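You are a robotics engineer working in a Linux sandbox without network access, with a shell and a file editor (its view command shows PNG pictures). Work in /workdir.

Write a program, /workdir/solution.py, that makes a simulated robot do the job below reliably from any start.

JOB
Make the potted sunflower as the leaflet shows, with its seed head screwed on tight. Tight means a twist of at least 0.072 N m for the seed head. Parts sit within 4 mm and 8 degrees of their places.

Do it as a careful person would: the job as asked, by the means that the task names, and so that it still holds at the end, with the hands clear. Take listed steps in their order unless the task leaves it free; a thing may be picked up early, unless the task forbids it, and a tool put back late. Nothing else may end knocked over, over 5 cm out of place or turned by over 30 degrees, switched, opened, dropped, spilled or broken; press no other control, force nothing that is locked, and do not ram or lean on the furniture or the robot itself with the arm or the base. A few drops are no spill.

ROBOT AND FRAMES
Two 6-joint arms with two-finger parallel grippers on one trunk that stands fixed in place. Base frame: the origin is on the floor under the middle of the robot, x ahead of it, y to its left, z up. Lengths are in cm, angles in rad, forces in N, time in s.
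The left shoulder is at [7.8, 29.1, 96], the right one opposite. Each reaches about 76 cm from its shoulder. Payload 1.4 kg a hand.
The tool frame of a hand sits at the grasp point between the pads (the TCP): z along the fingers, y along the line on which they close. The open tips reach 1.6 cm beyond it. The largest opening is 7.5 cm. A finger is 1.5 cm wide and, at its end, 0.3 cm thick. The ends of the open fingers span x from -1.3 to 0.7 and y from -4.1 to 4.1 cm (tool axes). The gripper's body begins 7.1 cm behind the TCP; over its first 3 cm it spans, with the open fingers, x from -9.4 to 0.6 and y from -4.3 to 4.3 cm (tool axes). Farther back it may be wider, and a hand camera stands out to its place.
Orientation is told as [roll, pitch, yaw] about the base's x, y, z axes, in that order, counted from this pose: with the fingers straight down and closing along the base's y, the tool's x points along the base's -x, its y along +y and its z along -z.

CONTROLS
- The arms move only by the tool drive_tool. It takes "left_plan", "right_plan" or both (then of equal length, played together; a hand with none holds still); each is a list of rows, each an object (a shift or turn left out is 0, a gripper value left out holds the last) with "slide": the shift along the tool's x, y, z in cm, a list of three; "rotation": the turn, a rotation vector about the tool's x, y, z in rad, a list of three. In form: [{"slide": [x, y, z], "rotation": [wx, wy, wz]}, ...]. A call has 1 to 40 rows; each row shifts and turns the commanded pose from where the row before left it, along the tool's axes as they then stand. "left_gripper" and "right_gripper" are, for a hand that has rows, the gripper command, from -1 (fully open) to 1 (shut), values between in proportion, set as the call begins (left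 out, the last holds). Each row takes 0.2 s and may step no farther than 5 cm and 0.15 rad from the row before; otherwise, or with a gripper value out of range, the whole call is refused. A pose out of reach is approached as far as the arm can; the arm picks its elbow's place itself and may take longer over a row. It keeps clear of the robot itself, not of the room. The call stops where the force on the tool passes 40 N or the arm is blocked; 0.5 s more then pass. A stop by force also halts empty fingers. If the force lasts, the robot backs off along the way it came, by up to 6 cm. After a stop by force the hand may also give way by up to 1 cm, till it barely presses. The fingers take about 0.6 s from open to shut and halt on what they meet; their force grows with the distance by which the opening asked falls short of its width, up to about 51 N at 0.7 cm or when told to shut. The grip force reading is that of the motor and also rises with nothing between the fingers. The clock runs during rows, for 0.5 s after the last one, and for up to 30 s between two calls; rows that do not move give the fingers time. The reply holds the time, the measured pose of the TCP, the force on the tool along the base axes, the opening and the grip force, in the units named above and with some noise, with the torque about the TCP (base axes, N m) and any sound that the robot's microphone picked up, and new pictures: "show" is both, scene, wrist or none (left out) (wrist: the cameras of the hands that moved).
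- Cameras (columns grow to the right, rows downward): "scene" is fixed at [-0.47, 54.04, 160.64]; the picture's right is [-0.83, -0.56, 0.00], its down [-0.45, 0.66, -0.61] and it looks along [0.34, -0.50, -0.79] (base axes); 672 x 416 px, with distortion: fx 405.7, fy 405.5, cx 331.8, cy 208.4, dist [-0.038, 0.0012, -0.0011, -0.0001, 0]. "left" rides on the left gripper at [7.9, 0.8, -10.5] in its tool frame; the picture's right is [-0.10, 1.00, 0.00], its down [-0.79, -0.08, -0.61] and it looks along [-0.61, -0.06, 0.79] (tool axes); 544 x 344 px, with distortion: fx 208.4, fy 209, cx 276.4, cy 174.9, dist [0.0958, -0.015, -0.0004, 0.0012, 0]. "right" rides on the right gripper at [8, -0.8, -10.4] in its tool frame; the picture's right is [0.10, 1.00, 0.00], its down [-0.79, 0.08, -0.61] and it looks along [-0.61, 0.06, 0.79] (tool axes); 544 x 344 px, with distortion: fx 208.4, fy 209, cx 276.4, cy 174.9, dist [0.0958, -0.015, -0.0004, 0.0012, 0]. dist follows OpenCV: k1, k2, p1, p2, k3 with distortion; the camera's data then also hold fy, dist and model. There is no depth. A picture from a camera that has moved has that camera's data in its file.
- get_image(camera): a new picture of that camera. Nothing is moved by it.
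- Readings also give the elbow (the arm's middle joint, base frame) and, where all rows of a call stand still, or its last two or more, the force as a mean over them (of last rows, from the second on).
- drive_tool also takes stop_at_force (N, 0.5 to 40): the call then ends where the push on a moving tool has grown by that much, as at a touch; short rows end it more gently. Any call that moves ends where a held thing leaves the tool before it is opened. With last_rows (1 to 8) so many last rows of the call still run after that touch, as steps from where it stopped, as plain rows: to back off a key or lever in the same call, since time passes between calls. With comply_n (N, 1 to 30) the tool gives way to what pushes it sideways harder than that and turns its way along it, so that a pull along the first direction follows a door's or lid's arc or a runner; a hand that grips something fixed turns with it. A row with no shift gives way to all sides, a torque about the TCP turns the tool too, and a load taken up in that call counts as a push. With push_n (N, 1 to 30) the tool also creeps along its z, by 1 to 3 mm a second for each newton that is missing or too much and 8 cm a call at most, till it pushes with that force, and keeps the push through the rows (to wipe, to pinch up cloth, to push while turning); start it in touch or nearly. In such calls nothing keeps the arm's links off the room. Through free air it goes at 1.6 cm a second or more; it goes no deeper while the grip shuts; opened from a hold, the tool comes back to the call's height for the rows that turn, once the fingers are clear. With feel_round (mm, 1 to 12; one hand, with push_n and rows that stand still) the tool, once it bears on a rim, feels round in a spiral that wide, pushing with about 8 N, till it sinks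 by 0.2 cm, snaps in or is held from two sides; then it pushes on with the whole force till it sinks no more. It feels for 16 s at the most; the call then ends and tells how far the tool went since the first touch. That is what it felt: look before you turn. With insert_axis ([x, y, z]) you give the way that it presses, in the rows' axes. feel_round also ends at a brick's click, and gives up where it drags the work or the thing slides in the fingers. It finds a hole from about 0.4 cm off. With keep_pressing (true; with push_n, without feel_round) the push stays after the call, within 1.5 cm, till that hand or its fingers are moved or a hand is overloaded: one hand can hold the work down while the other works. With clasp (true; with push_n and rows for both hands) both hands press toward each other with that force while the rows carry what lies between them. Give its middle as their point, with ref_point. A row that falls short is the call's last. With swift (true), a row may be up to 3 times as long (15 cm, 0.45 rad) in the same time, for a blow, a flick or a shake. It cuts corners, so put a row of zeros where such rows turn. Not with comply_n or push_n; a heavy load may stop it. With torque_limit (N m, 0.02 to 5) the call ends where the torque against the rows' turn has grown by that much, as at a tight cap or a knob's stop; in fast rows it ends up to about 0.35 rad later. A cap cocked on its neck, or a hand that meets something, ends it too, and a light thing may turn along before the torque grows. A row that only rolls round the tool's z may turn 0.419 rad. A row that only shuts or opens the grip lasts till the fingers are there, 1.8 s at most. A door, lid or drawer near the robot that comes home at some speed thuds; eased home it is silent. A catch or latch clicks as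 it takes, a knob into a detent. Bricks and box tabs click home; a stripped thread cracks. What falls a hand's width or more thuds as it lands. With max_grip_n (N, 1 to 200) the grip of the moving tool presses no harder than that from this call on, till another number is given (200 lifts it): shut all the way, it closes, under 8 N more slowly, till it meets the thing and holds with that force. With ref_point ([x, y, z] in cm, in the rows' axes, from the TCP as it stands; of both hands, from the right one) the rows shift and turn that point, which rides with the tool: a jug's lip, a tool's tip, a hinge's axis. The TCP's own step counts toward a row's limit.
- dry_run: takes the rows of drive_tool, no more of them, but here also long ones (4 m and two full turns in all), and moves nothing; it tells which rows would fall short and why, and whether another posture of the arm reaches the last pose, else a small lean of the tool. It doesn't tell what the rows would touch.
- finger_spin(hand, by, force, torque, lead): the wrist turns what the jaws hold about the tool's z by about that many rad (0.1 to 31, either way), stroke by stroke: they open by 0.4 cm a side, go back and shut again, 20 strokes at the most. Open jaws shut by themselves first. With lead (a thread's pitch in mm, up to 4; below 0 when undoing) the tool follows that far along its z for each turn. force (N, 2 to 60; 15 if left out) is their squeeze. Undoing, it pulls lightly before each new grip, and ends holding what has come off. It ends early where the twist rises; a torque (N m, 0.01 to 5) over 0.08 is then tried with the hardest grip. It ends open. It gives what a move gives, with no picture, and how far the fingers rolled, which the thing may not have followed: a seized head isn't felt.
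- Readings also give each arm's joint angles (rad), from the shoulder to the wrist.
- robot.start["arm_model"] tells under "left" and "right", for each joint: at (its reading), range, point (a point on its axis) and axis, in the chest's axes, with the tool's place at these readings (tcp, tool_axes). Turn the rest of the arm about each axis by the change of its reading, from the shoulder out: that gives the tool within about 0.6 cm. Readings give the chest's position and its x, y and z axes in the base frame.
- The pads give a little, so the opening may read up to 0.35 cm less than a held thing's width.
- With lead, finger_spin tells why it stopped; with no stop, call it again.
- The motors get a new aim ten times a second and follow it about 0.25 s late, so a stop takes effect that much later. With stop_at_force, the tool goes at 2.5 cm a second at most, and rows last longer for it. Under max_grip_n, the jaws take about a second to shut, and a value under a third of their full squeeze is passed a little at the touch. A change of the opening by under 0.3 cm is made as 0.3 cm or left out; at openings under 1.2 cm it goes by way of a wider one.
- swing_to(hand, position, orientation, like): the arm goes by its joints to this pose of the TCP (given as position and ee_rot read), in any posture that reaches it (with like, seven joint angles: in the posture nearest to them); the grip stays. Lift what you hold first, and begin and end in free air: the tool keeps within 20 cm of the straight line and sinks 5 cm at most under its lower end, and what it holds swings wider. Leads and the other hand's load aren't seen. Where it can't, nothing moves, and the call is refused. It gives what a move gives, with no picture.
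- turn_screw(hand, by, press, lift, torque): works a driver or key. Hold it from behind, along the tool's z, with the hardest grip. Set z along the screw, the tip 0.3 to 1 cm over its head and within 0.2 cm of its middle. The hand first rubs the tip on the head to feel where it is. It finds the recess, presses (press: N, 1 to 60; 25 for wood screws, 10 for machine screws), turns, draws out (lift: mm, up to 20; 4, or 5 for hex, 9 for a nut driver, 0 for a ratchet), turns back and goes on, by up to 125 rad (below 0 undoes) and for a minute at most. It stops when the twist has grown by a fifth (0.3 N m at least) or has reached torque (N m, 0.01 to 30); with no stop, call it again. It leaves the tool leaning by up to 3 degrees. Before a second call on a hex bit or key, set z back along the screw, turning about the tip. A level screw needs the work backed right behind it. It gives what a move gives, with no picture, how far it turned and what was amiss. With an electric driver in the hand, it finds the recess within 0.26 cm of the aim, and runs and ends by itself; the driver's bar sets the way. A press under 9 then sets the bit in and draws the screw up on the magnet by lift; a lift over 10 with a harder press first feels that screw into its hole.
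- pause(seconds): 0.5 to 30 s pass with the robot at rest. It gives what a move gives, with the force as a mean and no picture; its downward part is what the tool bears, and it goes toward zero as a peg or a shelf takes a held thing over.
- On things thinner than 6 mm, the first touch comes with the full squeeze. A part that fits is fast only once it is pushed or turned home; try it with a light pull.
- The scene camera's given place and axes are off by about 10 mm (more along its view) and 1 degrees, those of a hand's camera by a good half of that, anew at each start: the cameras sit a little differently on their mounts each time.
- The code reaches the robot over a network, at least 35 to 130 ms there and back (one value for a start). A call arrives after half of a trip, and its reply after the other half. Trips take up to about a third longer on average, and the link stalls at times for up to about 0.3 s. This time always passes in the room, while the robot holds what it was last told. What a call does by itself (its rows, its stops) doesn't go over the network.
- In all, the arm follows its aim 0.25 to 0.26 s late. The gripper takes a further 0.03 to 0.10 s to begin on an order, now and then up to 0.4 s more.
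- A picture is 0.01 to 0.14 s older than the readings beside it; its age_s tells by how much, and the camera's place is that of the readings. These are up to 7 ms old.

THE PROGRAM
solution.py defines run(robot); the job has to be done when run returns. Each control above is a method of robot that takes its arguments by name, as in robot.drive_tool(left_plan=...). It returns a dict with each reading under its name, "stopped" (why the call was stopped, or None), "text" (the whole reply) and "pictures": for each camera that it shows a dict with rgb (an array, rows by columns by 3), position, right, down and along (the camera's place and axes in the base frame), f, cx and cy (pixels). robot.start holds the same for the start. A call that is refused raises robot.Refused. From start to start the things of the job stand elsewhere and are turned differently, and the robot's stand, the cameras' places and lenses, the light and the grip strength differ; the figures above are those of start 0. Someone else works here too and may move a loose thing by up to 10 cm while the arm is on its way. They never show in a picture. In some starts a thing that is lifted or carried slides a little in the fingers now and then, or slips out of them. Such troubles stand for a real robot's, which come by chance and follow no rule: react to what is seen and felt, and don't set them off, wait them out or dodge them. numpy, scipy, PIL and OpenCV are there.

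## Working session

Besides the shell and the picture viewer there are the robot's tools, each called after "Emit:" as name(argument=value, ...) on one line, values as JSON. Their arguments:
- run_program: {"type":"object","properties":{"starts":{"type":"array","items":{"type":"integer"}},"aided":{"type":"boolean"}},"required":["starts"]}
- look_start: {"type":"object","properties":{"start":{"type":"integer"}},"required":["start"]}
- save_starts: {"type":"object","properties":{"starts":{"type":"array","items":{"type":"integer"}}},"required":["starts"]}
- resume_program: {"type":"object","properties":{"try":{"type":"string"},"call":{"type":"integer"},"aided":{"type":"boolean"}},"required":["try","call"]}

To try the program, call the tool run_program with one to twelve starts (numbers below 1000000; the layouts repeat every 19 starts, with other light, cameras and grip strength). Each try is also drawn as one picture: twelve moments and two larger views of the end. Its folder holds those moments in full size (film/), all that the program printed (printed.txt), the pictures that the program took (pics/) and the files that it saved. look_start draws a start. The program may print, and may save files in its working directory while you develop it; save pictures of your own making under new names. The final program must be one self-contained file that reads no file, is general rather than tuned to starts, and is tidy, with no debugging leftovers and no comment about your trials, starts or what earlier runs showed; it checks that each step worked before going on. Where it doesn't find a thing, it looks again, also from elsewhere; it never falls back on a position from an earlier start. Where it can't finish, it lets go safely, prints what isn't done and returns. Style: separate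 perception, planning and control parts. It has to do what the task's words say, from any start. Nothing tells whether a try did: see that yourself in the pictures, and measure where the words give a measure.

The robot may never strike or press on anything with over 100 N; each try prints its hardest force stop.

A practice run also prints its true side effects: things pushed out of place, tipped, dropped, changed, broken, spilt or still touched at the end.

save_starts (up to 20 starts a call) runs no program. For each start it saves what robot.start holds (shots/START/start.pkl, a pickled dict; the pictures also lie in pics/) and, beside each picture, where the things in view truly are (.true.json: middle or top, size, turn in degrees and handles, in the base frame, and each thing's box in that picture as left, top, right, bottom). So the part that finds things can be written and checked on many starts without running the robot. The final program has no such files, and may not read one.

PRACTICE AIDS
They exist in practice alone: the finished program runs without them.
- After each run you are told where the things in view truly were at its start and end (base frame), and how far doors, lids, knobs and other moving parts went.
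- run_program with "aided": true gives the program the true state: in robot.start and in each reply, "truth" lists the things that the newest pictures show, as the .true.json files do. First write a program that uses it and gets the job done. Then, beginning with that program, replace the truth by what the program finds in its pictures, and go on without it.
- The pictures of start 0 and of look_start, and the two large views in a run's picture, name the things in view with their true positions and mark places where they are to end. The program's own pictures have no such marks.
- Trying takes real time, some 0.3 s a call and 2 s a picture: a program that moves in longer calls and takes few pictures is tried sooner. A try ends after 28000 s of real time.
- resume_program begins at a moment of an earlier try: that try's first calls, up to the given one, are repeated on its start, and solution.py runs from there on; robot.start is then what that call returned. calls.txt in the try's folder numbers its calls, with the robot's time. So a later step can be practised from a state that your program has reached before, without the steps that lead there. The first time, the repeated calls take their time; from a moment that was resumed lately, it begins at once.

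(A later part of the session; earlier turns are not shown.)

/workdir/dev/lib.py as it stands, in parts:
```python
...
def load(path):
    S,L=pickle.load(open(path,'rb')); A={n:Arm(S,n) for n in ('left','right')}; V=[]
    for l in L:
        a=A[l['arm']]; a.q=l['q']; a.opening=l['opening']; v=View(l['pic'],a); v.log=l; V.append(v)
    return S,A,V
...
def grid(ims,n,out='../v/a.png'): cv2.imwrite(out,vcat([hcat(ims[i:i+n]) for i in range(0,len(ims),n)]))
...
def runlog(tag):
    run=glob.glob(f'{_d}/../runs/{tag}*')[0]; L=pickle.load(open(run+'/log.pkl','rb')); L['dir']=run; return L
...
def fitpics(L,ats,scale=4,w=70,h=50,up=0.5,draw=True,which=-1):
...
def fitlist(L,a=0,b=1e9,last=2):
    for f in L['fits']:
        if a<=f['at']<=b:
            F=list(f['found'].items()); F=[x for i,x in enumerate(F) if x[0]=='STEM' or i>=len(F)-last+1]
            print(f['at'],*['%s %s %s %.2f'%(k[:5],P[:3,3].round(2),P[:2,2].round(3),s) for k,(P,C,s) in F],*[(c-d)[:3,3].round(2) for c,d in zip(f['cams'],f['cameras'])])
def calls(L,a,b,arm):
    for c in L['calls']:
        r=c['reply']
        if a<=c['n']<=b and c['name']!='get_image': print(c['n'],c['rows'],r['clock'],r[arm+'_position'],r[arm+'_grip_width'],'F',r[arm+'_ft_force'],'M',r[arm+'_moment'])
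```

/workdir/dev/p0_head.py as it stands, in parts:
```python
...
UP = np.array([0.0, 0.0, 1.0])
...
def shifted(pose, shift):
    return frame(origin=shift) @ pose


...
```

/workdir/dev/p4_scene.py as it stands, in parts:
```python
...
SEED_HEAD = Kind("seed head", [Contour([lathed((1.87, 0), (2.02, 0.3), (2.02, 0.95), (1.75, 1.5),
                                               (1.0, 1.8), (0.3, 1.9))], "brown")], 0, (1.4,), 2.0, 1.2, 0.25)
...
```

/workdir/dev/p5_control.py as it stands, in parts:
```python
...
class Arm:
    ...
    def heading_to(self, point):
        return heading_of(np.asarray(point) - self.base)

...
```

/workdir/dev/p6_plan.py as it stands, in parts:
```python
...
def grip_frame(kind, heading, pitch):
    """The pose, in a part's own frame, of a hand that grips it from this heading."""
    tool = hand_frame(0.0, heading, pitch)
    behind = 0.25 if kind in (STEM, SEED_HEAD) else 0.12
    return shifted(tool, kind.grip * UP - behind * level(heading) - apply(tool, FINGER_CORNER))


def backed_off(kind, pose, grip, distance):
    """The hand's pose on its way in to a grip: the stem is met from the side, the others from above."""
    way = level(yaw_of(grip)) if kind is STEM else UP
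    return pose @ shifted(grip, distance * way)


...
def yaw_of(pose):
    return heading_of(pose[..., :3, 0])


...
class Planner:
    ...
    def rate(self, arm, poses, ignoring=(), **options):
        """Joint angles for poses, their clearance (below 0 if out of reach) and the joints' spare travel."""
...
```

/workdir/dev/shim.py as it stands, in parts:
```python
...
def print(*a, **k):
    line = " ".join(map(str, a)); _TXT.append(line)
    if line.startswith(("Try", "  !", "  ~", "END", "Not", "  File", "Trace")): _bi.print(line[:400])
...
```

View /workdir/runs/024_start1/film.png

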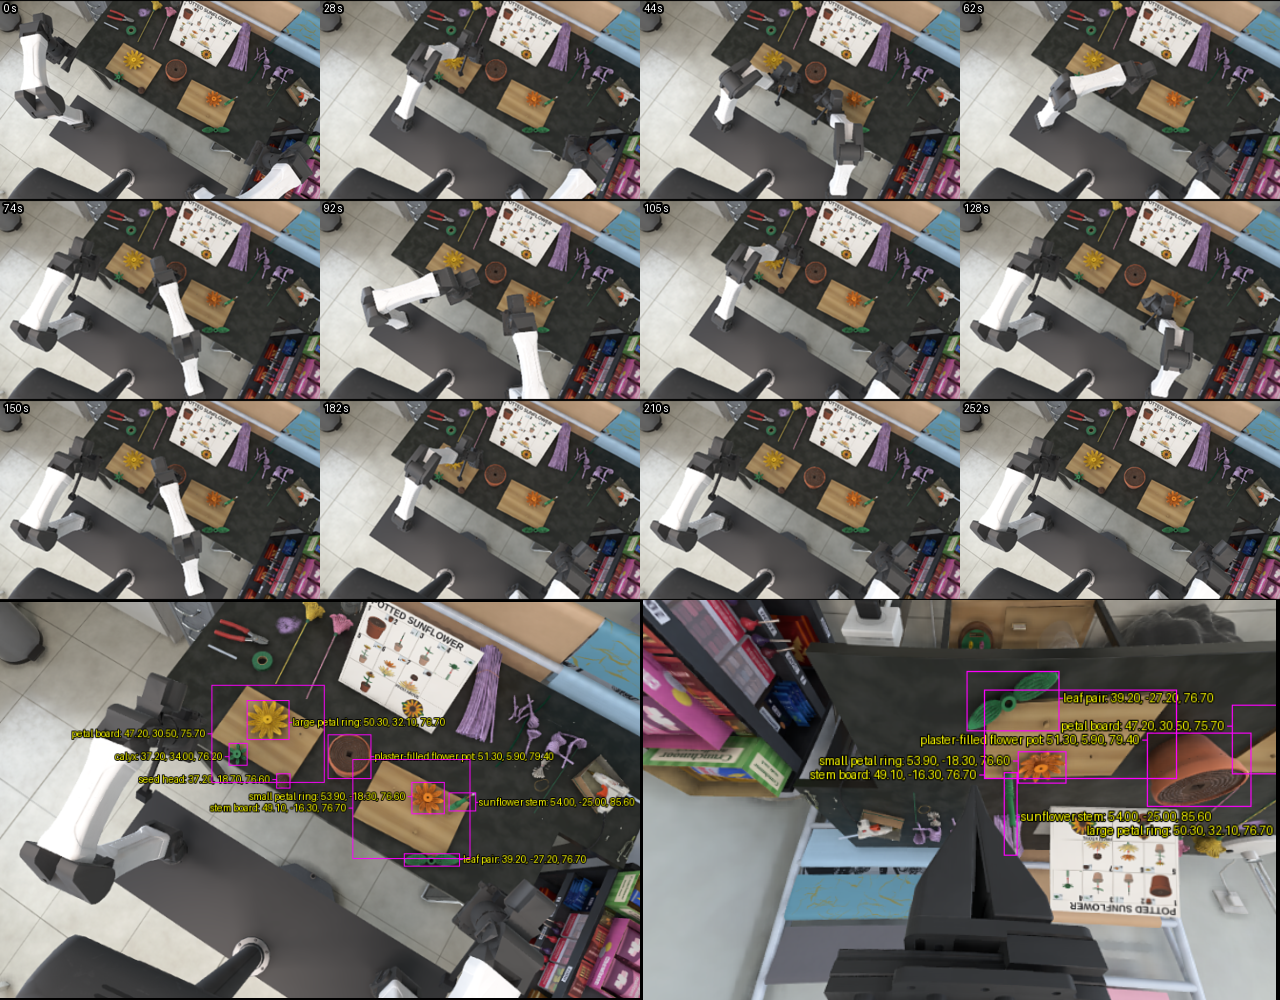

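```bash
cd /workdir/dev; cat > t1.py <<'E'
from lib import *
L=runlog('024_start3')
F=[f for f in L['fits'] if f['at']>425 and 'SEED_HEAD' in f['found']]
for f in F[:40]:
    print(f['at'],*['%s %s %s %.2f'%(k[:5],P[:3,3].round(2),P[:2,2].round(3),s) for k,(P,C,s) in f['found'].items() if k in('STEM','SEED_HEAD','SMALL_RING')])
for v in L['views']:
    if v['n']>440 and v['n']<500: t=v['truth']['seed head']; print(v['n'],v['arm'],t['centre'],t.get('tilt'),t['foot_top_z'])
E
python3 t1.py | cut -c1-200 | head -70
```

```text
428 SEED_ [35.06 17.49 75.64] [-0.014  0.018] 0.86
430 SEED_ [35.04 17.55 75.7 ] [-0.016  0.005] 0.84
432 SEED_ [35.14 17.44 75.64] [-0.015  0.035] 0.59
434 SEED_ [35.26 17.48 75.79] [-0.069 -0.006] 0.78
439 STEM [40.49  0.18 80.6 ] [ 0.006 -0.002] 0.91 SMALL [40.58  0.11 97.81] [-0.001 -0.003] 0.68 SEED_ [ 41.08   0.47 102.54] [-0.031 -0.023] 0.55
442 STEM [40.5   0.24 80.6 ] [ 0.005 -0.002] 0.84 SMALL [40.57  0.18 97.8 ] [-0.004 -0.004] 0.68 SEED_ [ 40.33   0.14 100.79] [ 0.023 -0.014] 0.70
447 STEM [40.51  0.21 80.6 ] [ 0.004 -0.004] 0.90 SMALL [40.57  0.11 97.79] [-0.005 -0.008] 0.64 SEED_ [ 40.66   0.3  101.06] [ 0.005 -0.023] 0.61
457 STEM [40.54  0.26 80.6 ] [ 0.003 -0.006] 0.86 SMALL [40.57  0.11 97.79] [-0.01  -0.012] 0.67 SEED_ [ 40.48   0.33 101.1 ] [ 0.026 -0.015] 0.68
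464 STEM [40.53  0.23 80.6 ] [ 0.004 -0.004] 0.83 SMALL [40.57  0.11 97.78] [-0.01 -0.01] 0.72 SEED_ [ 40.55   0.29 101.31] [ 0.022 -0.007] 0.66
467 STEM [40.58  0.26 80.6 ] [ 0.018 -0.011] 0.73 SMALL [40.89  0.07 97.79] [ 0.014 -0.017] 0.62 SEED_ [41.06  0.15 99.63] [-0.013 -0.038] 0.79
474 STEM [40.61  0.26 80.6 ] [ 0.015 -0.005] 0.74 SMALL [40.87  0.16 97.85] [ 0.003 -0.017] 0.33 SEED_ [40.9   0.15 99.79] [-0.018 -0.018] 0.28
481 STEM [40.61  0.29 80.59] [-0.009 -0.057] 0.47 SMALL [40.44 -0.69 97.71] [-0.    -0.025] 0.36 SEED_ [40.39 -0.87 99.84] [ 0.011 -0.086] 0.47
491 SEED_ [67.2   1.81 75.83] [ 0.104 -0.039] 0.45
491 SEED_ [78.16 17.01 75.99] [-0.112  0.053] 0.20
491 SEED_ [63.87 51.04 75.9 ] [0.189 0.002] 0.26
491 SEED_ [34.21 -3.83 75.81] [-0.051  0.036] 0.04
495 SEED_ [67.06  1.54 76.06] [0.1   0.081] 0.54
495 SEED_ [77.61 17.21 75.91] [-0.024  0.034] 0.22
495 SEED_ [49.02 -2.37 75.53] [-0.083  0.235] 0.13
495 SEED_ [64.53 50.91 75.48] [ 0.269 -0.051] 0.52
499 SEED_ [66.58  1.34 76.37] [0.123 0.044] 0.52
499 SEED_ [35.58 -6.75 75.05] [0.237 0.178] 0.13
499 SEED_ [63.04 51.3  75.07] [ 0.227 -0.1  ] 0.16
499 SEED_ [35.11  3.09 75.4 ] [ 0.299 -0.13 ] 0.19
503 SEED_ [66.58  1.34 76.37] [0.123 0.044] 0.52
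503 SEED_ [61.34 50.85 75.85] [-0.038 -0.026] 0.21
503 SEED_ [35.58 -6.75 75.05] [0.237 0.178] 0.13
503 SEED_ [35.11  3.09 75.4 ] [ 0.299 -0.13 ] 0.19
507 SEED_ [66.7   1.59 76.12] [ 0.108 -0.086] 0.40
507 SEED_ [35.58 -6.75 75.05] [0.237 0.178] 0.13
507 SEED_ [35.11  3.09 75.4 ] [ 0.299 -0.13 ] 0.19
507 SEED_ [48.91 -2.57 74.75] [-0.159 -0.035] 0.18
511 SEED_ [66.56  1.69 76.09] [0.094 0.011] 0.32
511 SEED_ [35.22  3.23 75.4 ] [ 0.256 -0.189] 0.18
511 SEED_ [35.58 -6.75 75.05] [0.237 0.178] 0.13
511 SEED_ [ 17.44 -31.34  75.48] [-0.041 -0.255] 0.27
519 STEM [40.61  0.28 80.59] [-0.006 -0.056] 0.26 SMALL [40.49 -0.7  97.68] [-0.008 -0.062] 0.35 SEED_ [40.4  -0.81 99.64] [-0.01  -0.115] 0.40
529 SEED_ [66.09  2.32 76.57] [0.106 0.045] 0.61
529 SEED_ [63.84 50.97 75.97] [ 0.194 -0.061] 0.24
529 SEED_ [41.38  1.61 76.36] [0.152 0.157] 0.20
441 left [39.9, -0.7, 101.6] 3 [100.5, 102.7]
442 right [39.9, -0.7, 101.6] 3 [100.6, 102.7]
446 left [40.3, -0.5, 101.9] 2 [100.9, 102.9]
447 right [40.3, -0.5, 101.9] 2 [100.9, 102.9]
456 left [40.1, -0.5, 101.9] 2 [100.9, 103.0]
457 right [40.1, -0.5, 101.9] 2 [100.9, 103.0]
463 left [40.2, -0.5, 102.2] 2 [101.1, 103.2]
464 right [40.2, -0.5, 102.2] 2 [101.1, 103.2]
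466 left [40.5, -0.7, 100.5] 1 [99.5, 101.5]
467 right [40.5, -0.7, 100.5] 1 [99.5, 101.5]
473 left [40.6, -1.9, 100.5] 0 [99.6, 101.5]
474 right [40.6, -1.9, 100.5] 0 [99.6, 101.5]
480 left [40.6, -1.9, 100.5] 0 [99.6, 101.5]
481 right [40.6, -1.9, 100.5] 0 [99.6, 101.5]
485 left [40.6, -1.9, 100.5] 0 [99.6, 101.5]
487 right [40.6, -1.9, 100.5] 0 [99.6, 101.5]
489 left [40.6, -1.9, 100.5] 0 [99.6, 101.5]
491 right [40.6, -1.9, 100.5] 0 [99.6, 101.5]
493 left [40.6, -1.9, 100.5] 0 [99.6, 101.5]
495 right [40.6, -1.9, 100.5] 0 [99.6, 101.5]
497 left [40.6, -1.9, 100.5] 0 [99.6, 101.5]
499 right [40.6, -1.9, 100.5] 0 [99.6, 101.5]
```

```bash
cd /workdir/dev; cat > t1.py <<'E'
from lib import *
L=runlog('024_start3')
calls(L,463,474,'left')
for v in L['views']:
    if v['n'] in (464,467,474): 
        for k in ('plaster-filled flower pot','sunflower stem','small petal ring','seed head'): t=v['truth'][k]; print(v['n'],k,t['centre'],t.get('tilt'),t['yaw'])
ims=fitpics(L,[467,474],scale=3,w=100,h=80,up=-1)
grid(ims,2)
E
python3 t1.py | cut -c1-200 | head -70
```

```text
465 8 763.6 [39.81, -1.51, 102.02] 3.82 F [-2.7, 2.6, -1.1] M [0.03, 0.0, -0.03]
468 11 767.1 [40.06, -2.57, 102.09] 3.82 F [-1.3, 1.9, -1.2] M [0.06, -0.09, -0.18]
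469 20 771.7 [40.14, -1.79, 101.91] 3.82 F [-3.5, 0.9, -1.9] M [-0.13, -0.06, 0.01]
470 2 772.6 [40.03, -1.96, 101.99] 3.82 F [-1.9, 1.8, -3.6] M [-0.09, -0.03, -0.02]
471 4 774.2 [40.08, -2.02, 102.15] 5.64 F [-1.9, 1.6, -0.8] M [0.01, -0.04, -0.01]
472 9 776.7 [46.24, -4.42, 106.79] 5.64 F [-2.0, 0.5, -1.9] M [-0.04, -0.13, 0.02]
464 plaster-filled flower pot [40.1, -0.6, 79.4] 0 122.0
464 sunflower stem [40.1, -0.6, 90.4] 0 -58.0
464 small petal ring [40.1, -0.6, 98.6] 0 -165.0
464 seed head [40.2, -0.5, 102.2] 2 126.0
467 plaster-filled flower pot [40.1, -0.6, 79.4] 0 122.0
467 sunflower stem [40.3, -0.6, 90.4] 1 -58.0
467 small petal ring [40.4, -0.7, 98.6] 1 -164.0
467 seed head [40.5, -0.7, 100.5] 1 126.0
474 plaster-filled flower pot [40.6, -1.9, 79.4] 0 159.0
474 sunflower stem [40.6, -1.9, 90.4] 0 -22.0
474 small petal ring [40.6, -1.9, 98.6] 0 -130.0
474 seed head [40.6, -1.9, 100.5] 0 71.0
```

View /workdir/v/a.png

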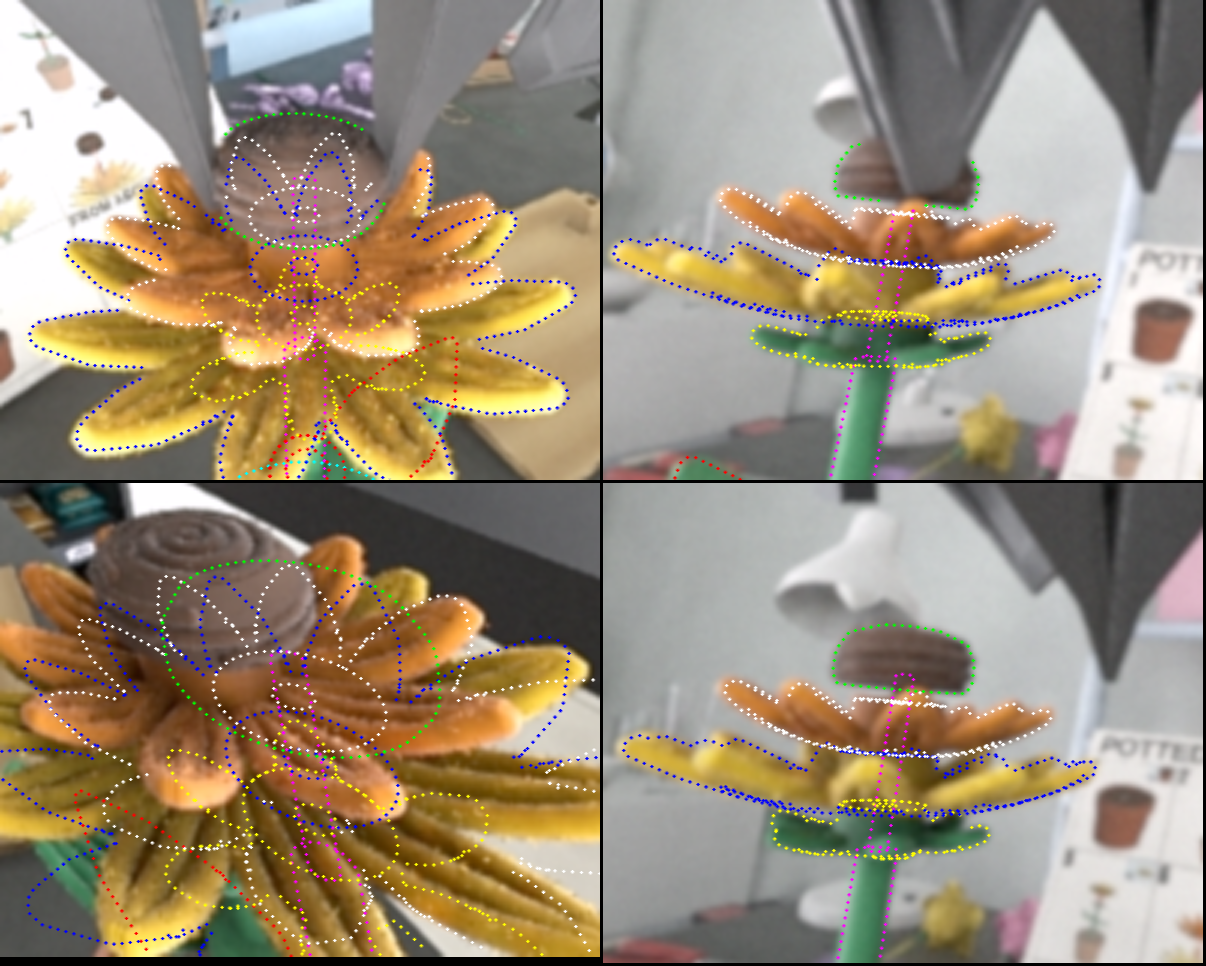

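```bash
cd /workdir/dev; grep -n "^line\|^dip" ../runs/024_start6/out.txt | sed -n 8,44p; cat > t1.py <<'E'
from lib import *
L=runlog('024_start6')
for v in L['views']:
    if 95<v['n']<230 and v['arm']=='right':
        t=v['truth']['leaf pair']; s=v['truth']['sunflower stem']; print(v['n'],t['centre'],t.get('tilt'),t['yaw'],t['foot_top_z'],s['centre'],s['tilt'])
E
python3 t1.py | cut -c1-200 | head -50
```

```text
28:line 139 [ 0.07 -0.  ] 0.43 [0.01 0.   0.  ]
29:line 143 [-0.    0.03] 0.41 [0.01 0.   0.  ]
30:dip 14.5 [-0.05  0.07 14.43] [-2.7 -1.9  2.1]
31:line 151 [-0.41  0.01] 0.2 [ 0.    0.01 -0.  ]
32:line 154 [-0.44 -0.08] 0.62 [-0.01  0.02  0.  ]
33:line 164 [-0.07  0.02] 0.49 [-0.01 -0.01  0.  ]
34:line 171 [-0.05  0.02] 0.51 [-0.   -0.02  0.  ]
35:dip 14.5 [-0.09  0.06 14.39] [-2.3 -1.8  3.3]
36:line 178 [-0.23  0.02] 0.38 [-0.04  0.02  0.  ]
37:line 181 [-0.24  0.12] 1.34 [-0.01  0.01  0.  ]
38:line 185 [-0.14  0.08] 0.52 [-0.01  0.    0.  ]
39:line 190 [-0.02 -0.11] 0.47 [-0.01 -0.01  0.  ]
40:line 194 [-0.03 -0.13] 0.43 [-0.01 -0.02  0.  ]
41:line 197 [-0.05 -0.17] 0.39 [ 0.   -0.03  0.  ]
42:line 204 [-0.04 -0.18] 0.32 [ 0.02 -0.03  0.  ]
43:line 213 [ 0.03 -0.09] 0.29 [ 0.04 -0.03 -0.  ]
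44:line 216 [ 0.03 -0.12] 0.3 [ 0.04 -0.03 -0.  ]
45:line 224 [-0.03  0.11] 0.28 [ 0.05 -0.02 -0.  ]
46:line 227 [-0.1   0.04] 0.32 [ 0.04 -0.02 -0.  ]
47:line 235 [ 0.12 -0.02] 0.33 [ 0.04 -0.03 -0.  ]
48:line 241 [-0.05 -0.01] 0.37 [ 0.04 -0.02 -0.  ]
49:dip 14.5 [-0.04  0.05 14.46] [-2.9 -1.8  2.8]
50:line 249 [-0.1   0.11] 0.91 [ 0.    0.04 -0.  ]
51:line 257 [-0.07 -0.03] 0.95 [-0.01  0.04 -0.  ]
52:line 262 [-0.01 -0.01] 0.94 [-0.    0.04 -0.  ]
53:dip 14.5 [-0.01  0.   14.45] [-2.2 -1.3  3.1]
54:line 270 [-0.6  -0.04] 0.42 [-0.    0.01 -0.  ]
55:line 273 [-0.17  0.04] 0.7 [ 0.  0. -0.]
56:line 281 [-0.07 -0.07] 0.72 [ 0.01 -0.02  0.  ]
57:line 288 [-0.07 -0.06] 0.72 [ 0.01 -0.02  0.  ]
58:line 291 [-0.04 -0.08] 0.7 [ 0.01 -0.03  0.  ]
59:line 294 [-0.01 -0.07] 0.69 [ 0.01 -0.03  0.  ]
60:dip 14.5 [ 0.07  0.   14.48] [-0.7 -0.4  2.4]
61:line 302 [ 0.03 -0.18] 0.53 [ 0.   -0.01  0.  ]
62:line 312 [-0.11 -0.14] 0.56 [ 0.02 -0.01 -0.  ]
63:line 319 [0.   0.02] 0.5 [ 0.03 -0.02 -0.  ]
64:dip 14.5 [-0.07  0.08 14.47] [-1.2 -1.3  1.9]
96 [38.9, -34.5, 76.9] 0 39.0 [75.8, 78.0] [44.4, 1.6, 90.4] 0
102 [38.9, -34.5, 76.9] 0 39.0 [75.8, 78.0] [44.4, 1.6, 90.4] 0
106 [38.9, -34.5, 76.9] 0 39.0 [75.8, 78.0] [44.4, 1.6, 90.4] 0
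111 [38.9, -34.5, 76.9] 0 39.0 [75.8, 78.0] [44.4, 1.6, 90.4] 0
113 [38.9, -34.5, 76.9] 0 39.0 [75.8, 78.0] [44.4, 1.6, 90.4] 0
115 [38.9, -34.5, 76.9] 0 35.0 [75.8, 78.0] [44.4, 1.6, 90.4] 0
117 [38.8, -34.5, 76.9] 1 31.0 [75.8, 78.1] [44.4, 1.6, 90.4] 0
122 [44.7, 1.6, 103.8] 2 79.0 [102.6, 105.0] [44.4, 1.6, 90.4] 0
125 [44.3, 1.6, 102.1] 1 79.0 [100.9, 103.3] [44.4, 1.6, 90.4] 0
129 [44.4, 1.7, 100.7] 3 79.0 [99.3, 102.1] [44.4, 1.6, 90.4] 0
132 [44.5, 1.7, 96.7] 1 79.0 [95.5, 97.8] [44.4, 1.6, 90.4] 0
139 [44.2, 1.8, 96.6] 1 79.0 [95.5, 97.8] [44.4, 1.6, 90.4] 0
143 [44.2, 1.8, 96.7] 1 79.0 [95.5, 97.8] [44.4, 1.6, 90.4] 0
147 [44.4, 2.0, 96.2] 1 79.0 [95.1, 97.4] [44.6, 1.7, 90.4] 1
151 [44.5, 2.0, 96.5] 1 79.0 [95.3, 97.7] [44.4, 1.7, 90.4] 0
154 [44.5, 2.0, 96.9] 1 79.0 [95.7, 98.2] [44.4, 1.7, 90.4] 0
164 [44.0, 1.9, 96.8] 2 79.0 [95.6, 98.0] [44.3, 1.6, 90.4] 1
171 [44.0, 1.9, 96.8] 2 79.0 [95.6, 98.0] [44.3, 1.7, 90.4] 1
175 [44.4, 2.2, 96.2] 2 79.0 [95.0, 97.5] [44.5, 1.9, 90.4] 2
178 [44.4, 2.2, 96.7] 2 79.0 [95.4, 98.0] [44.5, 1.9, 90.4] 2
181 [44.4, 2.1, 97.6] 2 79.0 [96.4, 98.8] [44.5, 1.9, 90.4] 2
185 [44.5, 2.1, 96.8] 3 79.0 [95.5, 98.1] [44.5, 1.9, 90.4] 2
190 [44.3, 2.3, 96.7] 3 80.0 [95.4, 98.0] [44.5, 1.9, 90.4] 2
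194 [44.2, 2.2, 96.7] 3 80.0 [95.4, 98.0] [44.4, 1.8, 90.4] 2
197 [44.2, 2.1, 96.7] 3 80.0 [95.3, 98.0] [44.3, 1.8, 90.4] 1
204 [44.2, 2.0, 96.6] 3 79.0 [95.2, 98.0] [44.3, 1.7, 90.4] 1
213 [44.2, 1.8, 96.5] 4 79.0 [95.1, 98.0] [44.4, 1.6, 90.4] 0
216 [44.2, 1.8, 96.5] 4 79.0 [95.1, 98.0] [44.4, 1.6, 90.4] 0
224 [44.3, 1.6, 96.5] 4 79.0 [95.0, 98.0] [44.4, 1.6, 90.4] 0
227 [44.3, 1.6, 96.5] 4 79.0 [95.1, 98.0] [44.4, 1.6, 90.4] 0
```

```bash
cd /workdir/dev; cat > t1.py <<'E'
from lib import *
L=runlog('024_start6')
fitlist(L,117,180)
ims=fitpics(L,[125,143],scale=3,w=100,h=80,up=1)
grid(ims,2)
E
python3 t1.py | cut -c1-200 | head -50
```

```text
117 LEAVE [ 38.54 -34.99  75.81] [-0.033  0.046] 0.87 [ 0.  0. -0.]
122 STEM [44.48  1.51 80.6 ] [-0.014  0.004] 0.94 LEAVE [ 44.54   1.64 102.61] [-0.004 -0.008] 0.90 [0.18 0.23 0.06] [0.14 0.07 0.09]
125 STEM [44.47  1.48 80.61] [-0.014  0.004] 0.96 LEAVE [ 44.13   1.59 100.93] [0.    0.005] 0.87 [-0.06  0.01  0.01] [ 0.01  0.01 -0.07]
129 STEM [44.46  1.48 80.61] [-0.012  0.001] 0.95 LEAVE [44.33  1.64 99.58] [0.025 0.023] 0.86 [-0.03 -0.03 -0.05] [-0.01  0.03  0.17]
132 STEM [44.41  1.48 80.61] [-0.006 -0.002] 0.95 LEAVE [44.5   1.4  95.58] [-0.02   0.008] 0.83 [-0.13 -0.    0.04] [ 0.01 -0.17  0.11]
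139 STEM [44.38  1.47 80.61] [-0.002 -0.003] 0.93 LEAVE [44.28  1.43 95.54] [-0.003  0.002] 0.79 [ 0.01 -0.03  0.  ] [-0.05  0.05  0.05]
143 STEM [44.38  1.45 80.61] [-0.002 -0.002] 0.94 LEAVE [44.35  1.39 95.52] [-0.005  0.005] 0.78 [ 0.03 -0.04 -0.03] [-0.06  0.01 -0.  ]
147 STEM [44.37  1.45 80.61] [0.018 0.007] 0.96 LEAVE [44.67  1.48 95.04] [-0.008  0.007] 0.72 [ 0.08 -0.12 -0.02] [ 0.   -0.09  0.17]
151 STEM [44.34  1.4  80.6 ] [0.009 0.002] 0.95 LEAVE [44.88  1.43 95.3 ] [-0.005  0.006] 0.73 [ 0.07 -0.11 -0.05] [ 0.04 -0.05 -0.17]
154 STEM [44.37  1.39 80.6 ] [0.007 0.002] 0.94 LEAVE [44.91  1.49 95.72] [-0.012 -0.006] 0.76 [-0.04 -0.    0.02] [ 0.02  0.08 -0.  ]
164 STEM [44.38  1.38 80.6 ] [-0.004  0.003] 0.94 LEAVE [44.39  1.39 95.59] [ 0.009 -0.003] 0.75 [-0.01  0.02  0.02] [0.03 0.   0.08]
171 STEM [44.42  1.4  80.6 ] [-0.009  0.002] 0.94 LEAVE [44.34  1.41 95.61] [ 0.01  -0.002] 0.74 [ 0.01 -0.    0.01] [ 0.07 -0.01  0.03]
175 STEM [44.46  1.42 80.61] [0.02  0.025] 0.98 LEAVE [44.81  1.7  95.  ] [ 0.01  -0.006] 0.72 [ 0.08 -0.1  -0.05] [-0.04  0.07  0.12]
178 STEM [44.41  1.36 80.6 ] [0.019 0.025] 0.95 LEAVE [44.93  1.66 95.47] [-0.001 -0.01 ] 0.74 [-0.05 -0.06 -0.01] [-0.09 -0.03 -0.14]
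```

View /workdir/v/a.png

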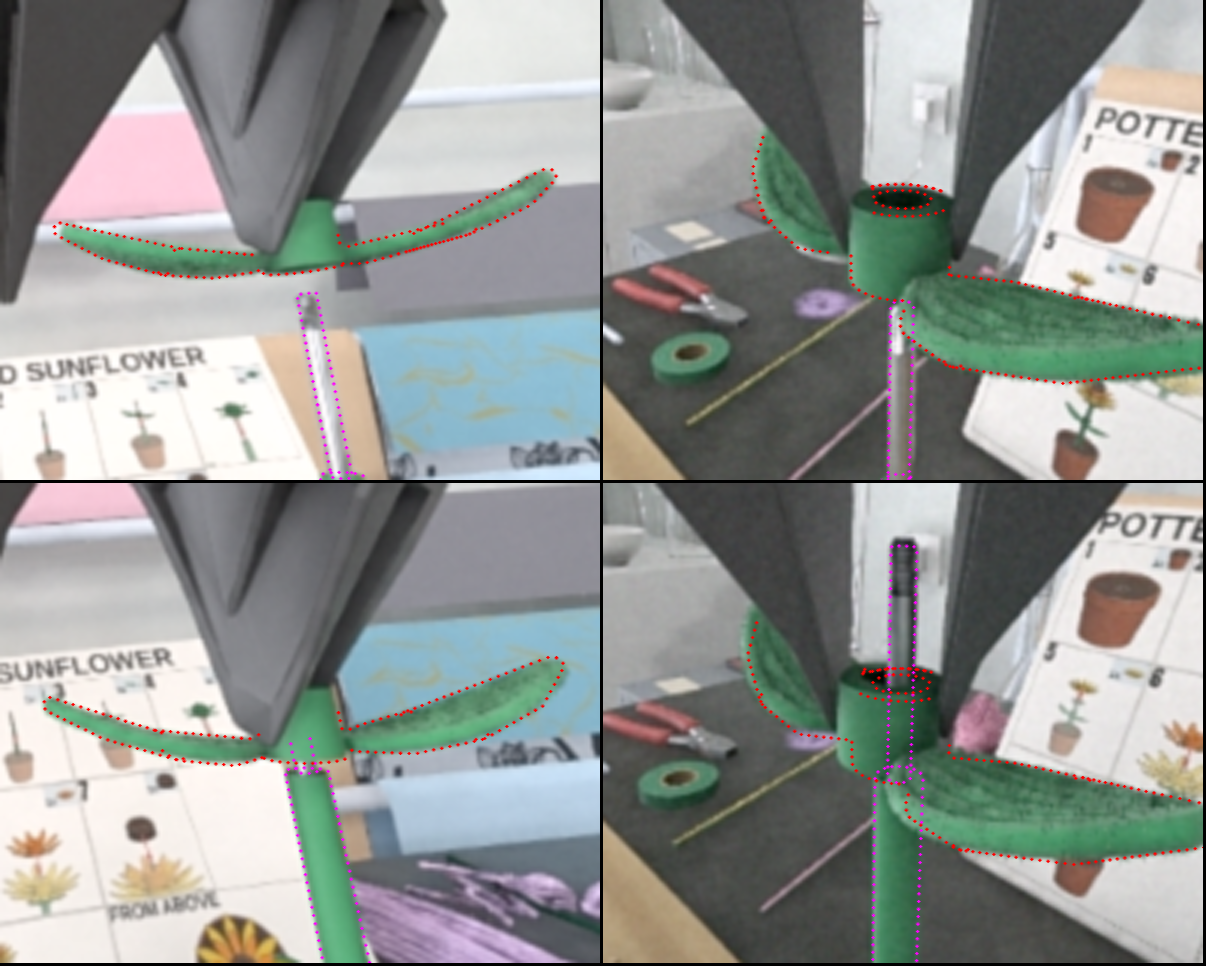

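```bash
cd /workdir/dev; cat > t1.py <<'E'
from lib import *
L=runlog('024_start6')
for c in L['calls']:
    if c['n']>380 and any('gripper' in k for k in c['args']): r=c['reply']; print(c['n'],c['args'],r['left_grip_width'],r['left_grip_force'],r['left_position'])
L=runlog('024_start2')
fitlist(L,15,15)
E
python3 t1.py | cut -c1-200 | head -50; cat ../runs/024_start2/printed.txt | head -20
```

```text
395 {'max_grip_n': 200, 'right_gripper': -0.029333333333333433} 0.0 38.6 [39.42, 11.31, 100.36]
398 {'max_grip_n': 200, 'right_gripper': 1.0} 0.0 38.8 [39.42, 11.31, 100.36]
406 {'max_grip_n': 200, 'left_gripper': 0.02399999999999991} 3.71 0.1 [26.83, 33.2, 102.34]
417 {'max_grip_n': 25.0, 'left_gripper': 1.0} 0.03 0.0 [42.81, 4.03, 97.88]
419 {'max_grip_n': 200, 'left_gripper': 0.512} 1.82 0.0 [42.88, 4.16, 97.89]
422 {'max_grip_n': 200, 'left_gripper': 1.0} 0.0 36.4 [26.65, 33.39, 102.28]
429 {'max_grip_n': 200, 'left_gripper': 0.02399999999999991} 3.71 0.1 [26.73, 33.01, 102.14]
440 {'max_grip_n': 25.0, 'left_gripper': 1.0} 0.0 0.0 [42.86, 3.91, 97.59]
442 {'max_grip_n': 200, 'left_gripper': 0.52} 1.78 0.0 [42.97, 4.03, 97.59]
445 {'max_grip_n': 200, 'left_gripper': 1.0} 0.0 38.1 [26.6, 33.1, 102.44]
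452 {'max_grip_n': 200, 'left_gripper': 0.02399999999999991} 3.71 0.1 [27.0, 33.18, 102.25]
459 {'max_grip_n': 25.0, 'left_gripper': 1.0} 0.0 0.1 [43.02, 3.62, 98.11]
461 {'max_grip_n': 200, 'left_gripper': 0.52} 1.78 0.0 [43.12, 3.73, 98.11]
464 {'max_grip_n': 200, 'left_gripper': 1.0} 0.0 38.6 [26.41, 33.17, 102.13]
15 POT [ 42.51 -10.56  74.67] [-0.01  0.  ] 0.91 [-0.  0.  0.] [-0.01 -0.02  0.07] [ 0.04  0.05 -0.04] [ 0.04 -0.06  0.03]
15 STEM [ 23.97 -32.08  75.73] [-0.021  0.011] 0.11 [0. 0. 0.] [-0.03 -0.02  0.01] [0. 0. 0.] [0. 0. 0.]
15 STEM [ 37.12 -44.11  75.81] [-0.002  0.006] 0.92 [ 0. -0. -0.] [-0.    0.06 -0.  ] [0. 0. 0.] [-0.01 -0.02  0.01]
15 STEM [ 27.62 -26.36  75.9 ] [-0.004  0.005] 0.07 [-0. -0. -0.] [0.07 0.23 0.01] [ 0.11 -0.03  0.03] [-0.05 -0.01 -0.01]
15 STEM [ 41.02 -44.49  75.73] [-0.002 -0.008] 0.12 [0. 0. 0.] [-0.04 -0.04 -0.01] [0. 0. 0.] [0. 0. 0.]
15 LEAVE [ 27.21 -28.05  75.66] [-0.029  0.031] 0.89 [0. 0. 0.] [-0.01 -0.    0.  ] [-0.05 -0.04 -0.  ] [0. 0. 0.]
15 LEAVE [ 43.9  -45.35  76.02] [-0.013  0.201] 0.08 [ 0. -0.  0.] [-0.01  0.07 -0.02] [0. 0. 0.] [0. 0. 0.]
15 LEAVE [36.83 13.48 76.16] [ 0.006 -0.041] 0.12 [-0.  0. -0.] [-0.01  0.01 -0.  ] [ 0.01 -0.03 -0.  ] [0.08 0.01 0.02]
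15 LEAVE [48.   27.26 75.38] [0.037 0.145] 0.17 [0. 0. 0.] [-0.23 -0.26 -0.03] [-0.09 -0.01 -0.03] [ 0.11 -0.25 -0.12]
15 CALYX [36.8  10.54 75.48] [ 0.005 -0.   ] 0.92 [-0. -0.  0.] [-0.01  0.05  0.01] [ 0.    0.07 -0.01] [ 0.02  0.05 -0.03]
15 CALYX [ 24.64 -31.24  76.22] [0.484 0.075] 0.27 [ 0. -0.  0.] [-0.07  0.02 -0.02] [0. 0. 0.] [0. 0. 0.]
15 CALYX [ 28.8  -24.3   75.53] [ 0.27  -0.322] 0.22 [0. 0. 0.] [-0.02 -0.27 -0.02] [-0.13 -0.1  -0.01] [-0.16  0.08 -0.07]
15 CALYX [49.7  29.11 76.28] [-0.163  0.106] 0.14 [0. 0. 0.] [-0.06 -0.02 -0.04] [ 0.   -0.07 -0.01] [0.   0.03 0.02]
15 LARGE [34.24 30.37 75.48] [0.001 0.013] 0.82 [ 0.  0. -0.] [-0.   -0.05 -0.01] [-0.02  0.01  0.01] [-0.05  0.01  0.02]
15 LARGE [76.47 25.12 76.05] [-0.07  -0.183] 0.18 [ 0. -0.  0.] [-0.01 -0.05  0.  ] [-0.06  0.21 -0.03] [ 0.05 -0.1  -0.01]
15 SMALL [ 41.83 -36.56  75.75] [-0.01   0.007] 0.86 [-0. -0.  0.] [-0.    0.04  0.  ] [ 0.03  0.02 -0.01] [-0.01 -0.   -0.  ]
15 SMALL [ 59.75 -18.87  76.49] [0.025 0.037] 0.09 [0. 0. 0.] [-0.07 -0.11 -0.04] [-0.04  0.02 -0.04] [0.04 0.02 0.01]
15 SEED_ [27.52  3.77 75.08] [ 0.031 -0.241] 0.94 [ 0. -0.  0.] [-0.04 -0.01  0.02] [ 0.    0.1  -0.01] [ 0.    0.1  -0.04]
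15 SEED_ [44.04 -8.56 76.09] [ 0.131 -0.011] 0.17 [-0.  0. -0.] [-0.02 -0.02 -0.  ] [0.15 0.05 0.05] [ 0.01 -0.09 -0.02]
15 SEED_ [ 38.58 -10.08  75.88] [ 0.036 -0.083] 0.06 [-0. -0. -0.] [-0.01  0.01 -0.  ] [-0.    0.03  0.01] [0.01 0.   0.  ]
15 SEED_ [55.72 -3.3  76.1 ] [ 0.254 -0.035] 0.25 [-0. -0. -0.] [ 0.03  0.19 -0.02] [ 0.01 -0.01  0.  ] [-0.02 -0.08  0.03]
Trying again: the fingers could not be brought round the large petal ring.
Trying again: the stem is not where it should be.
Trying again: the fingers could not be brought round the large petal ring.
Trying again: neither hand can take the seed head where it lies.
Trying again: neither hand can take the seed head where it lies.
Trying again: neither hand can take the seed head where it lies.
Trying again: neither hand can take the seed head where it lies.
Trying again: neither hand can take the seed head where it lies.
END <run_path>.Trouble: the seed head could not be put in its place ['olution.py", line 1750, in run', 'on.py", line 1669, in <lambda>', 'olution.py", line 1596, in add']
END ['step 6 done: call 378 clock [657.5] cpu 3'] []
```

View /workdir/runs/024_start2/film.png

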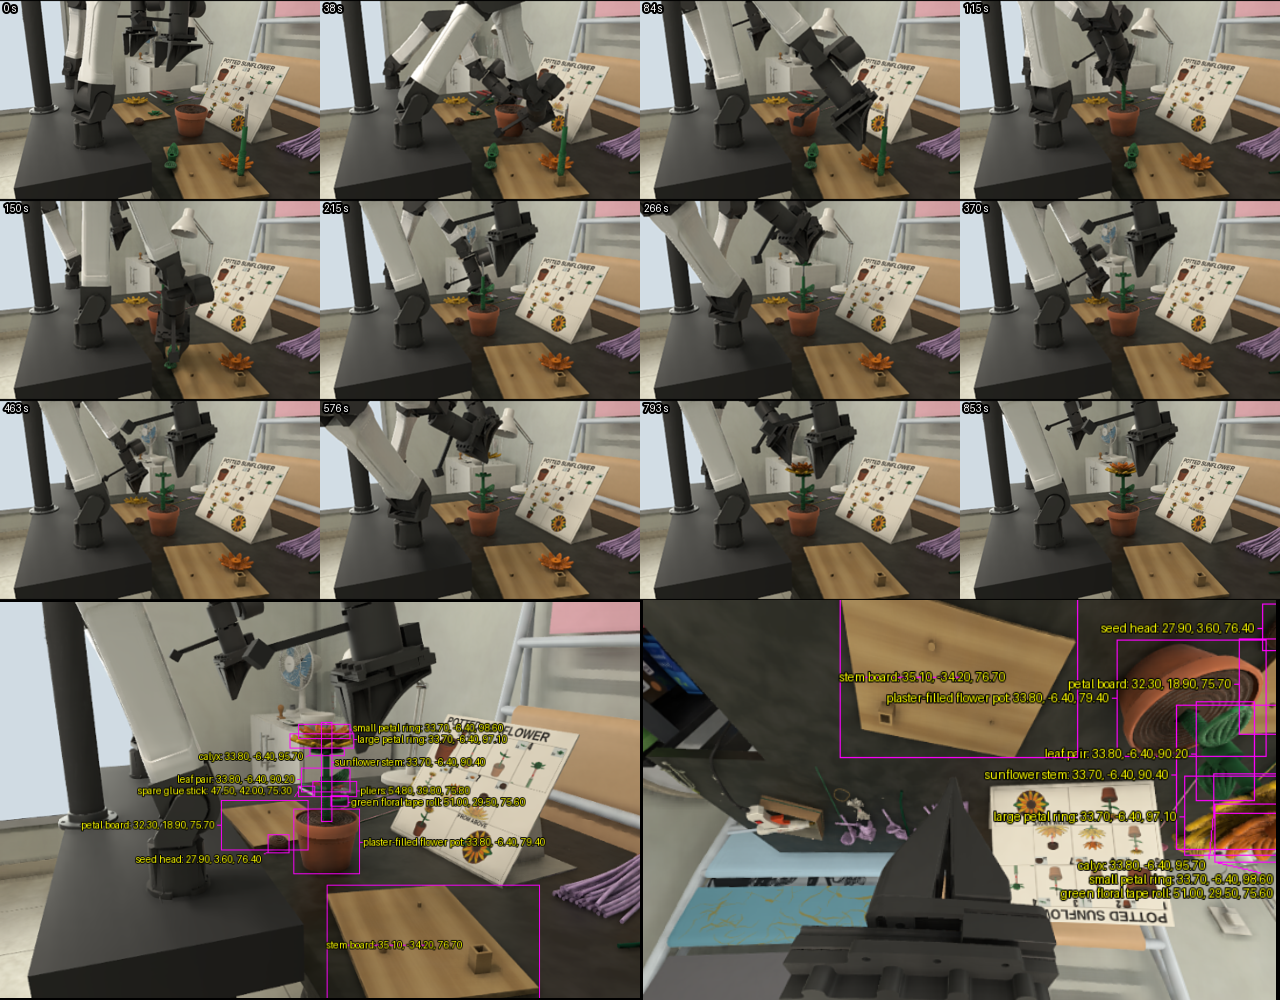

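```bash
cd /workdir/dev; cat >> lib.py <<'E'
def loadjob(L,step):
    import io
    class U(pickle.Unpickler):
        def persistent_load(s,i): return None if i=='robot' else globals()[i[4:] if i.startswith('cls:') else i]
    return U(io.BytesIO(L['ckpt'][step][1])).load()
E
cat > t1.py <<'E'
from lib import *
L=runlog('024_start2'); J=loadjob(L,7); pl=J.planner; sc=J.scene; kind=SEED_HEAD
pose=sc.seen[kind].pose; print(pose)
for arm in J.body.arms:
  for pitch in (0.2,0.35,0.5,0.6,0.75):
    headings=arm.heading_to(pose[:3,3])-yaw_of(pose)+np.linspace(-1.4,1.4,15)
    grips=np.array([grip_frame(kind,h,pitch) for h in headings])
    tracks=np.array([[pose@g,backed_off(kind,pose,g,4.5),shifted(pose@g,4*UP)] for g in grips])
    q,room,sp=pl.rate(arm,tracks,[kind],opening=5.4); print(arm.name,pitch,room.min(1).round(1))
L=runlog('024_start6'); fitlist(L,400,418)
ims=fitpics(L,[408,416],scale=2,w=150,h=110,up=1)
grid(ims,2)
E
python3 t1.py | cut -c1-200 | head -50
```

```text
[[ 0.999  0.01   0.031 27.521]
 [-0.002  0.971 -0.241  3.774]
 [-0.033  0.241  0.97  75.075]
 [ 0.     0.     0.     1.   ]]
left 0.2 [-9.  -6.2 -6.3 -6.3 -6.3 -6.2 -6.2 -6.2 -6.2 -6.2 -6.2 -6.2 -6.3 -6.3 -6.2]
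left 0.35 [-9.  -6.2 -5.9 -6.  -5.9 -5.7 -5.6 -5.5 -5.5 -5.6 -5.8 -6.1 -6.3 -6.3 -6. ]
left 0.5 [-9.  -5.5 -5.  -4.6 -4.3 -4.1 -3.9 -3.8 -3.8 -3.9 -4.1 -4.2 -4.3 -4.5 -4.7]
left 0.6 [-9.  -4.8 -4.2 -3.6 -3.  -2.6 -2.3 -2.1 -2.1 -2.1 -2.2 -2.2 -2.4 -2.6 -2.7]
left 0.75 [-2.5 -2.  -1.6 -1.  -0.4  0.   0.2 -1.  -2.1 -2.1 -2.1 -2.1 -2.1 -2.1 -2.1]
right 0.2 [-4.6 -4.6 -4.5 -4.5 -4.4 -4.3 -4.2 -4.  -3.9 -3.7 -3.6 -3.5 -3.4 -3.3 -3.3]
right 0.35 [-2.4 -2.5 -2.7 -2.9 -3.2 -3.5 -3.9 -4.2 -4.6 -5.  -5.  -5.  -5.2 -5.3 -5.3]
right 0.5 [-2.1 -2.1 -2.1 -2.1 -2.1 -2.9 -3.6 -4.2 -4.7 -5.3 -6.1 -6.1 -5.8 -6.1 -6.2]
right 0.6 [-2.1 -2.1 -2.1 -2.1 -2.1 -2.1 -3.2 -4.4 -5.3 -5.6 -5.8 -6.1 -6.2 -6.2 -6. ]
right 0.75 [-2.1 -2.1 -2.1 -2.1 -2.1 -2.1 -2.  -3.1 -4.7 -6.2 -5.9 -5.8 -6.1 -6.1 -6.6]
403 STEM [44.47  0.97 80.6 ] [0.011 0.054] 0.84 LEAVE [44.8   1.54 89.24] [0.077 0.071] 0.05 [ 0.17 -0.3   0.26] [ 0.28 -0.53  0.25]
403 STEM [44.44  0.95 80.6 ] [0.023 0.029] 0.77 LEAVE [44.87  1.26 89.84] [0.103 0.019] 0.04 [ 0.19 -0.61  0.02] [ 0.43 -0.4   0.32]
403 STEM [44.42  0.97 80.61] [0.032 0.024] 0.74 LEAVE [44.81  1.27 91.48] [0.037 0.002] 0.03 [ 0.22 -0.6   0.01] [ 0.4  -0.46  0.29]
403 STEM [44.42  1.   80.61] [0.035 0.042] 0.80 LEAVE [44.94  1.66 93.41] [0.084 0.092] 0.05 [ 0.01 -0.11  0.32] [ 0.36 -0.5   0.2 ]
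403 STEM [44.45  0.99 80.6 ] [0.02  0.061] 0.74 LEAVE [44.81  1.98 94.61] [0.027 0.194] 0.07 [ 0.07 -0.    0.58] [ 0.26 -0.48  0.18]
403 STEM [44.4   0.96 80.6 ] [0.038 0.014] 0.82 LEAVE [45.04  1.18 94.87] [0.156 0.017] 0.22 [ 0.19 -0.7  -0.12] [ 0.49 -0.41  0.36]
403 STEM [44.4   0.96 80.6 ] [0.038 0.014] 0.84 LEAVE [45.11  1.21 94.87] [0.154 0.021] 0.27 [ 0.18 -0.69 -0.12] [ 0.49 -0.42  0.37]
403 STEM [44.46  0.96 80.61] [0.016 0.034] 0.85 LEAVE [44.78  1.59 97.52] [0.016 0.034] 0.00 [ 0.11 -0.51  0.03] [ 0.39 -0.46  0.27]
403 STEM [44.47  0.95 80.62] [0.014 0.04 ] 0.85 LEAVE [44.76  1.71 98.72] [0.014 0.04 ] 0.00 [ 0.09 -0.45  0.02] [ 0.38 -0.48  0.25]
403 STEM [44.46  0.94 80.61] [0.016 0.039] 0.85 LEAVE [44.81  1.75 99.91] [0.016 0.039] 0.00 [ 0.1  -0.46  0.02] [ 0.39 -0.48  0.26]
403 STEM [44.46  0.96 80.61] [0.012 0.048] 0.85 LEAVE [44.58  1.42 89.45] [0.014 0.074] 0.04 [ 0.13 -0.37  0.19] [ 0.29 -0.52  0.26]
403 STEM [44.42  0.96 80.6 ] [0.029 0.023] 0.76 LEAVE [44.85  1.23 89.87] [0.109 0.036] 0.03 [ 0.22 -0.65 -0.01] [ 0.43 -0.42  0.32]
403 STEM [44.41  0.97 80.6 ] [0.036 0.02 ] 0.73 LEAVE [45.02  1.29 91.51] [0.109 0.046] 0.02 [ 0.2  -0.61 -0.01] [ 0.43 -0.43  0.32]
403 STEM [44.42  1.   80.61] [0.034 0.042] 0.81 LEAVE [44.88  1.56 93.44] [0.057 0.075] 0.04 [ 0.05 -0.14  0.32] [ 0.33 -0.51  0.19]
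403 STEM [44.43  0.96 80.62] [0.024 0.033] 0.83 LEAVE [44.85  1.5  94.79] [0.097 0.097] 0.19 [ 0.17 -0.51  0.09] [ 0.37 -0.44  0.29]
403 STEM [44.42  0.94 80.6 ] [0.028 0.024] 0.88 LEAVE [44.95  1.38 94.85] [0.19  0.009] 0.22 [ 0.18 -0.69 -0.11] [ 0.46 -0.41  0.34]
403 STEM [44.4   0.94 80.6 ] [0.033 0.015] 0.82 LEAVE [45.    1.2  94.93] [0.13  0.014] 0.23 [ 0.31 -0.9  -0.23] [ 0.43 -0.42  0.4 ]
403 STEM [44.47  0.95 80.62] [0.014 0.039] 0.86 LEAVE [44.74  1.65 96.8 ] [0.   0.03] 0.01 [ 0.1  -0.47  0.03] [ 0.39 -0.47  0.25]
403 STEM [44.47  0.95 80.62] [0.014 0.04 ] 0.85 LEAVE [44.76  1.71 98.72] [0.014 0.04 ] 0.00 [ 0.09 -0.45  0.02] [ 0.38 -0.48  0.25]
403 STEM [44.46  0.94 80.61] [0.016 0.039] 0.85 LEAVE [44.81  1.75 99.91] [0.016 0.039] 0.00 [ 0.1  -0.46  0.02] [ 0.39 -0.48  0.26]
403 STEM [44.47  0.96 80.61] [0.01  0.048] 0.85 LEAVE [44.56  1.46 89.46] [-0.016  0.07 ] 0.06 [ 0.11 -0.41  0.18] [ 0.28 -0.51  0.28]
403 STEM [44.44  0.94 80.6 ] [0.023 0.024] 0.77 LEAVE [44.75  1.12 90.4 ] [ 0.072 -0.029] 0.06 [ 0.17 -0.7  -0.05] [ 0.43 -0.34  0.35]
403 STEM [44.42  0.97 80.61] [0.032 0.023] 0.74 LEAVE [44.94  1.27 91.6 ] [0.073 0.056] 0.04 [ 0.21 -0.61 -0.01] [ 0.4  -0.44  0.32]
403 STEM [44.43  1.   80.61] [0.03  0.046] 0.80 LEAVE [44.83  1.61 93.47] [0.042 0.045] 0.04 [ 0.11 -0.18  0.39] [ 0.28 -0.51  0.2 ]
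403 STEM [44.43  0.95 80.61] [0.027 0.031] 0.83 LEAVE [44.86  1.43 94.89] [0.088 0.09 ] 0.25 [ 0.23 -0.61 -0.02] [ 0.39 -0.44  0.27]
403 STEM [44.41  0.95 80.6 ] [0.035 0.032] 0.82 LEAVE [45.05  1.41 95.04] [0.008 0.114] 0.66 [ 0.19 -0.41 -0.11] [ 0.39 -0.61  0.18]
408 LEAVE [44.24  2.23 95.16] [-0.004  0.071] 0.81 [ 0. -0. -0.]
410 LEAVE [44.26  2.24 95.21] [0.001 0.062] 0.81 [-0. -0. -0.]
412 LEAVE [44.22  2.25 95.23] [0.002 0.057] 0.81 [ 0. -0. -0.]
414 LEAVE [44.22  2.21 95.15] [0.001 0.059] 0.86 [0. 0. 0.]
416 LEAVE [44.24  2.19 95.16] [-0.002  0.061] 0.82 [-0.  0. -0.]
```

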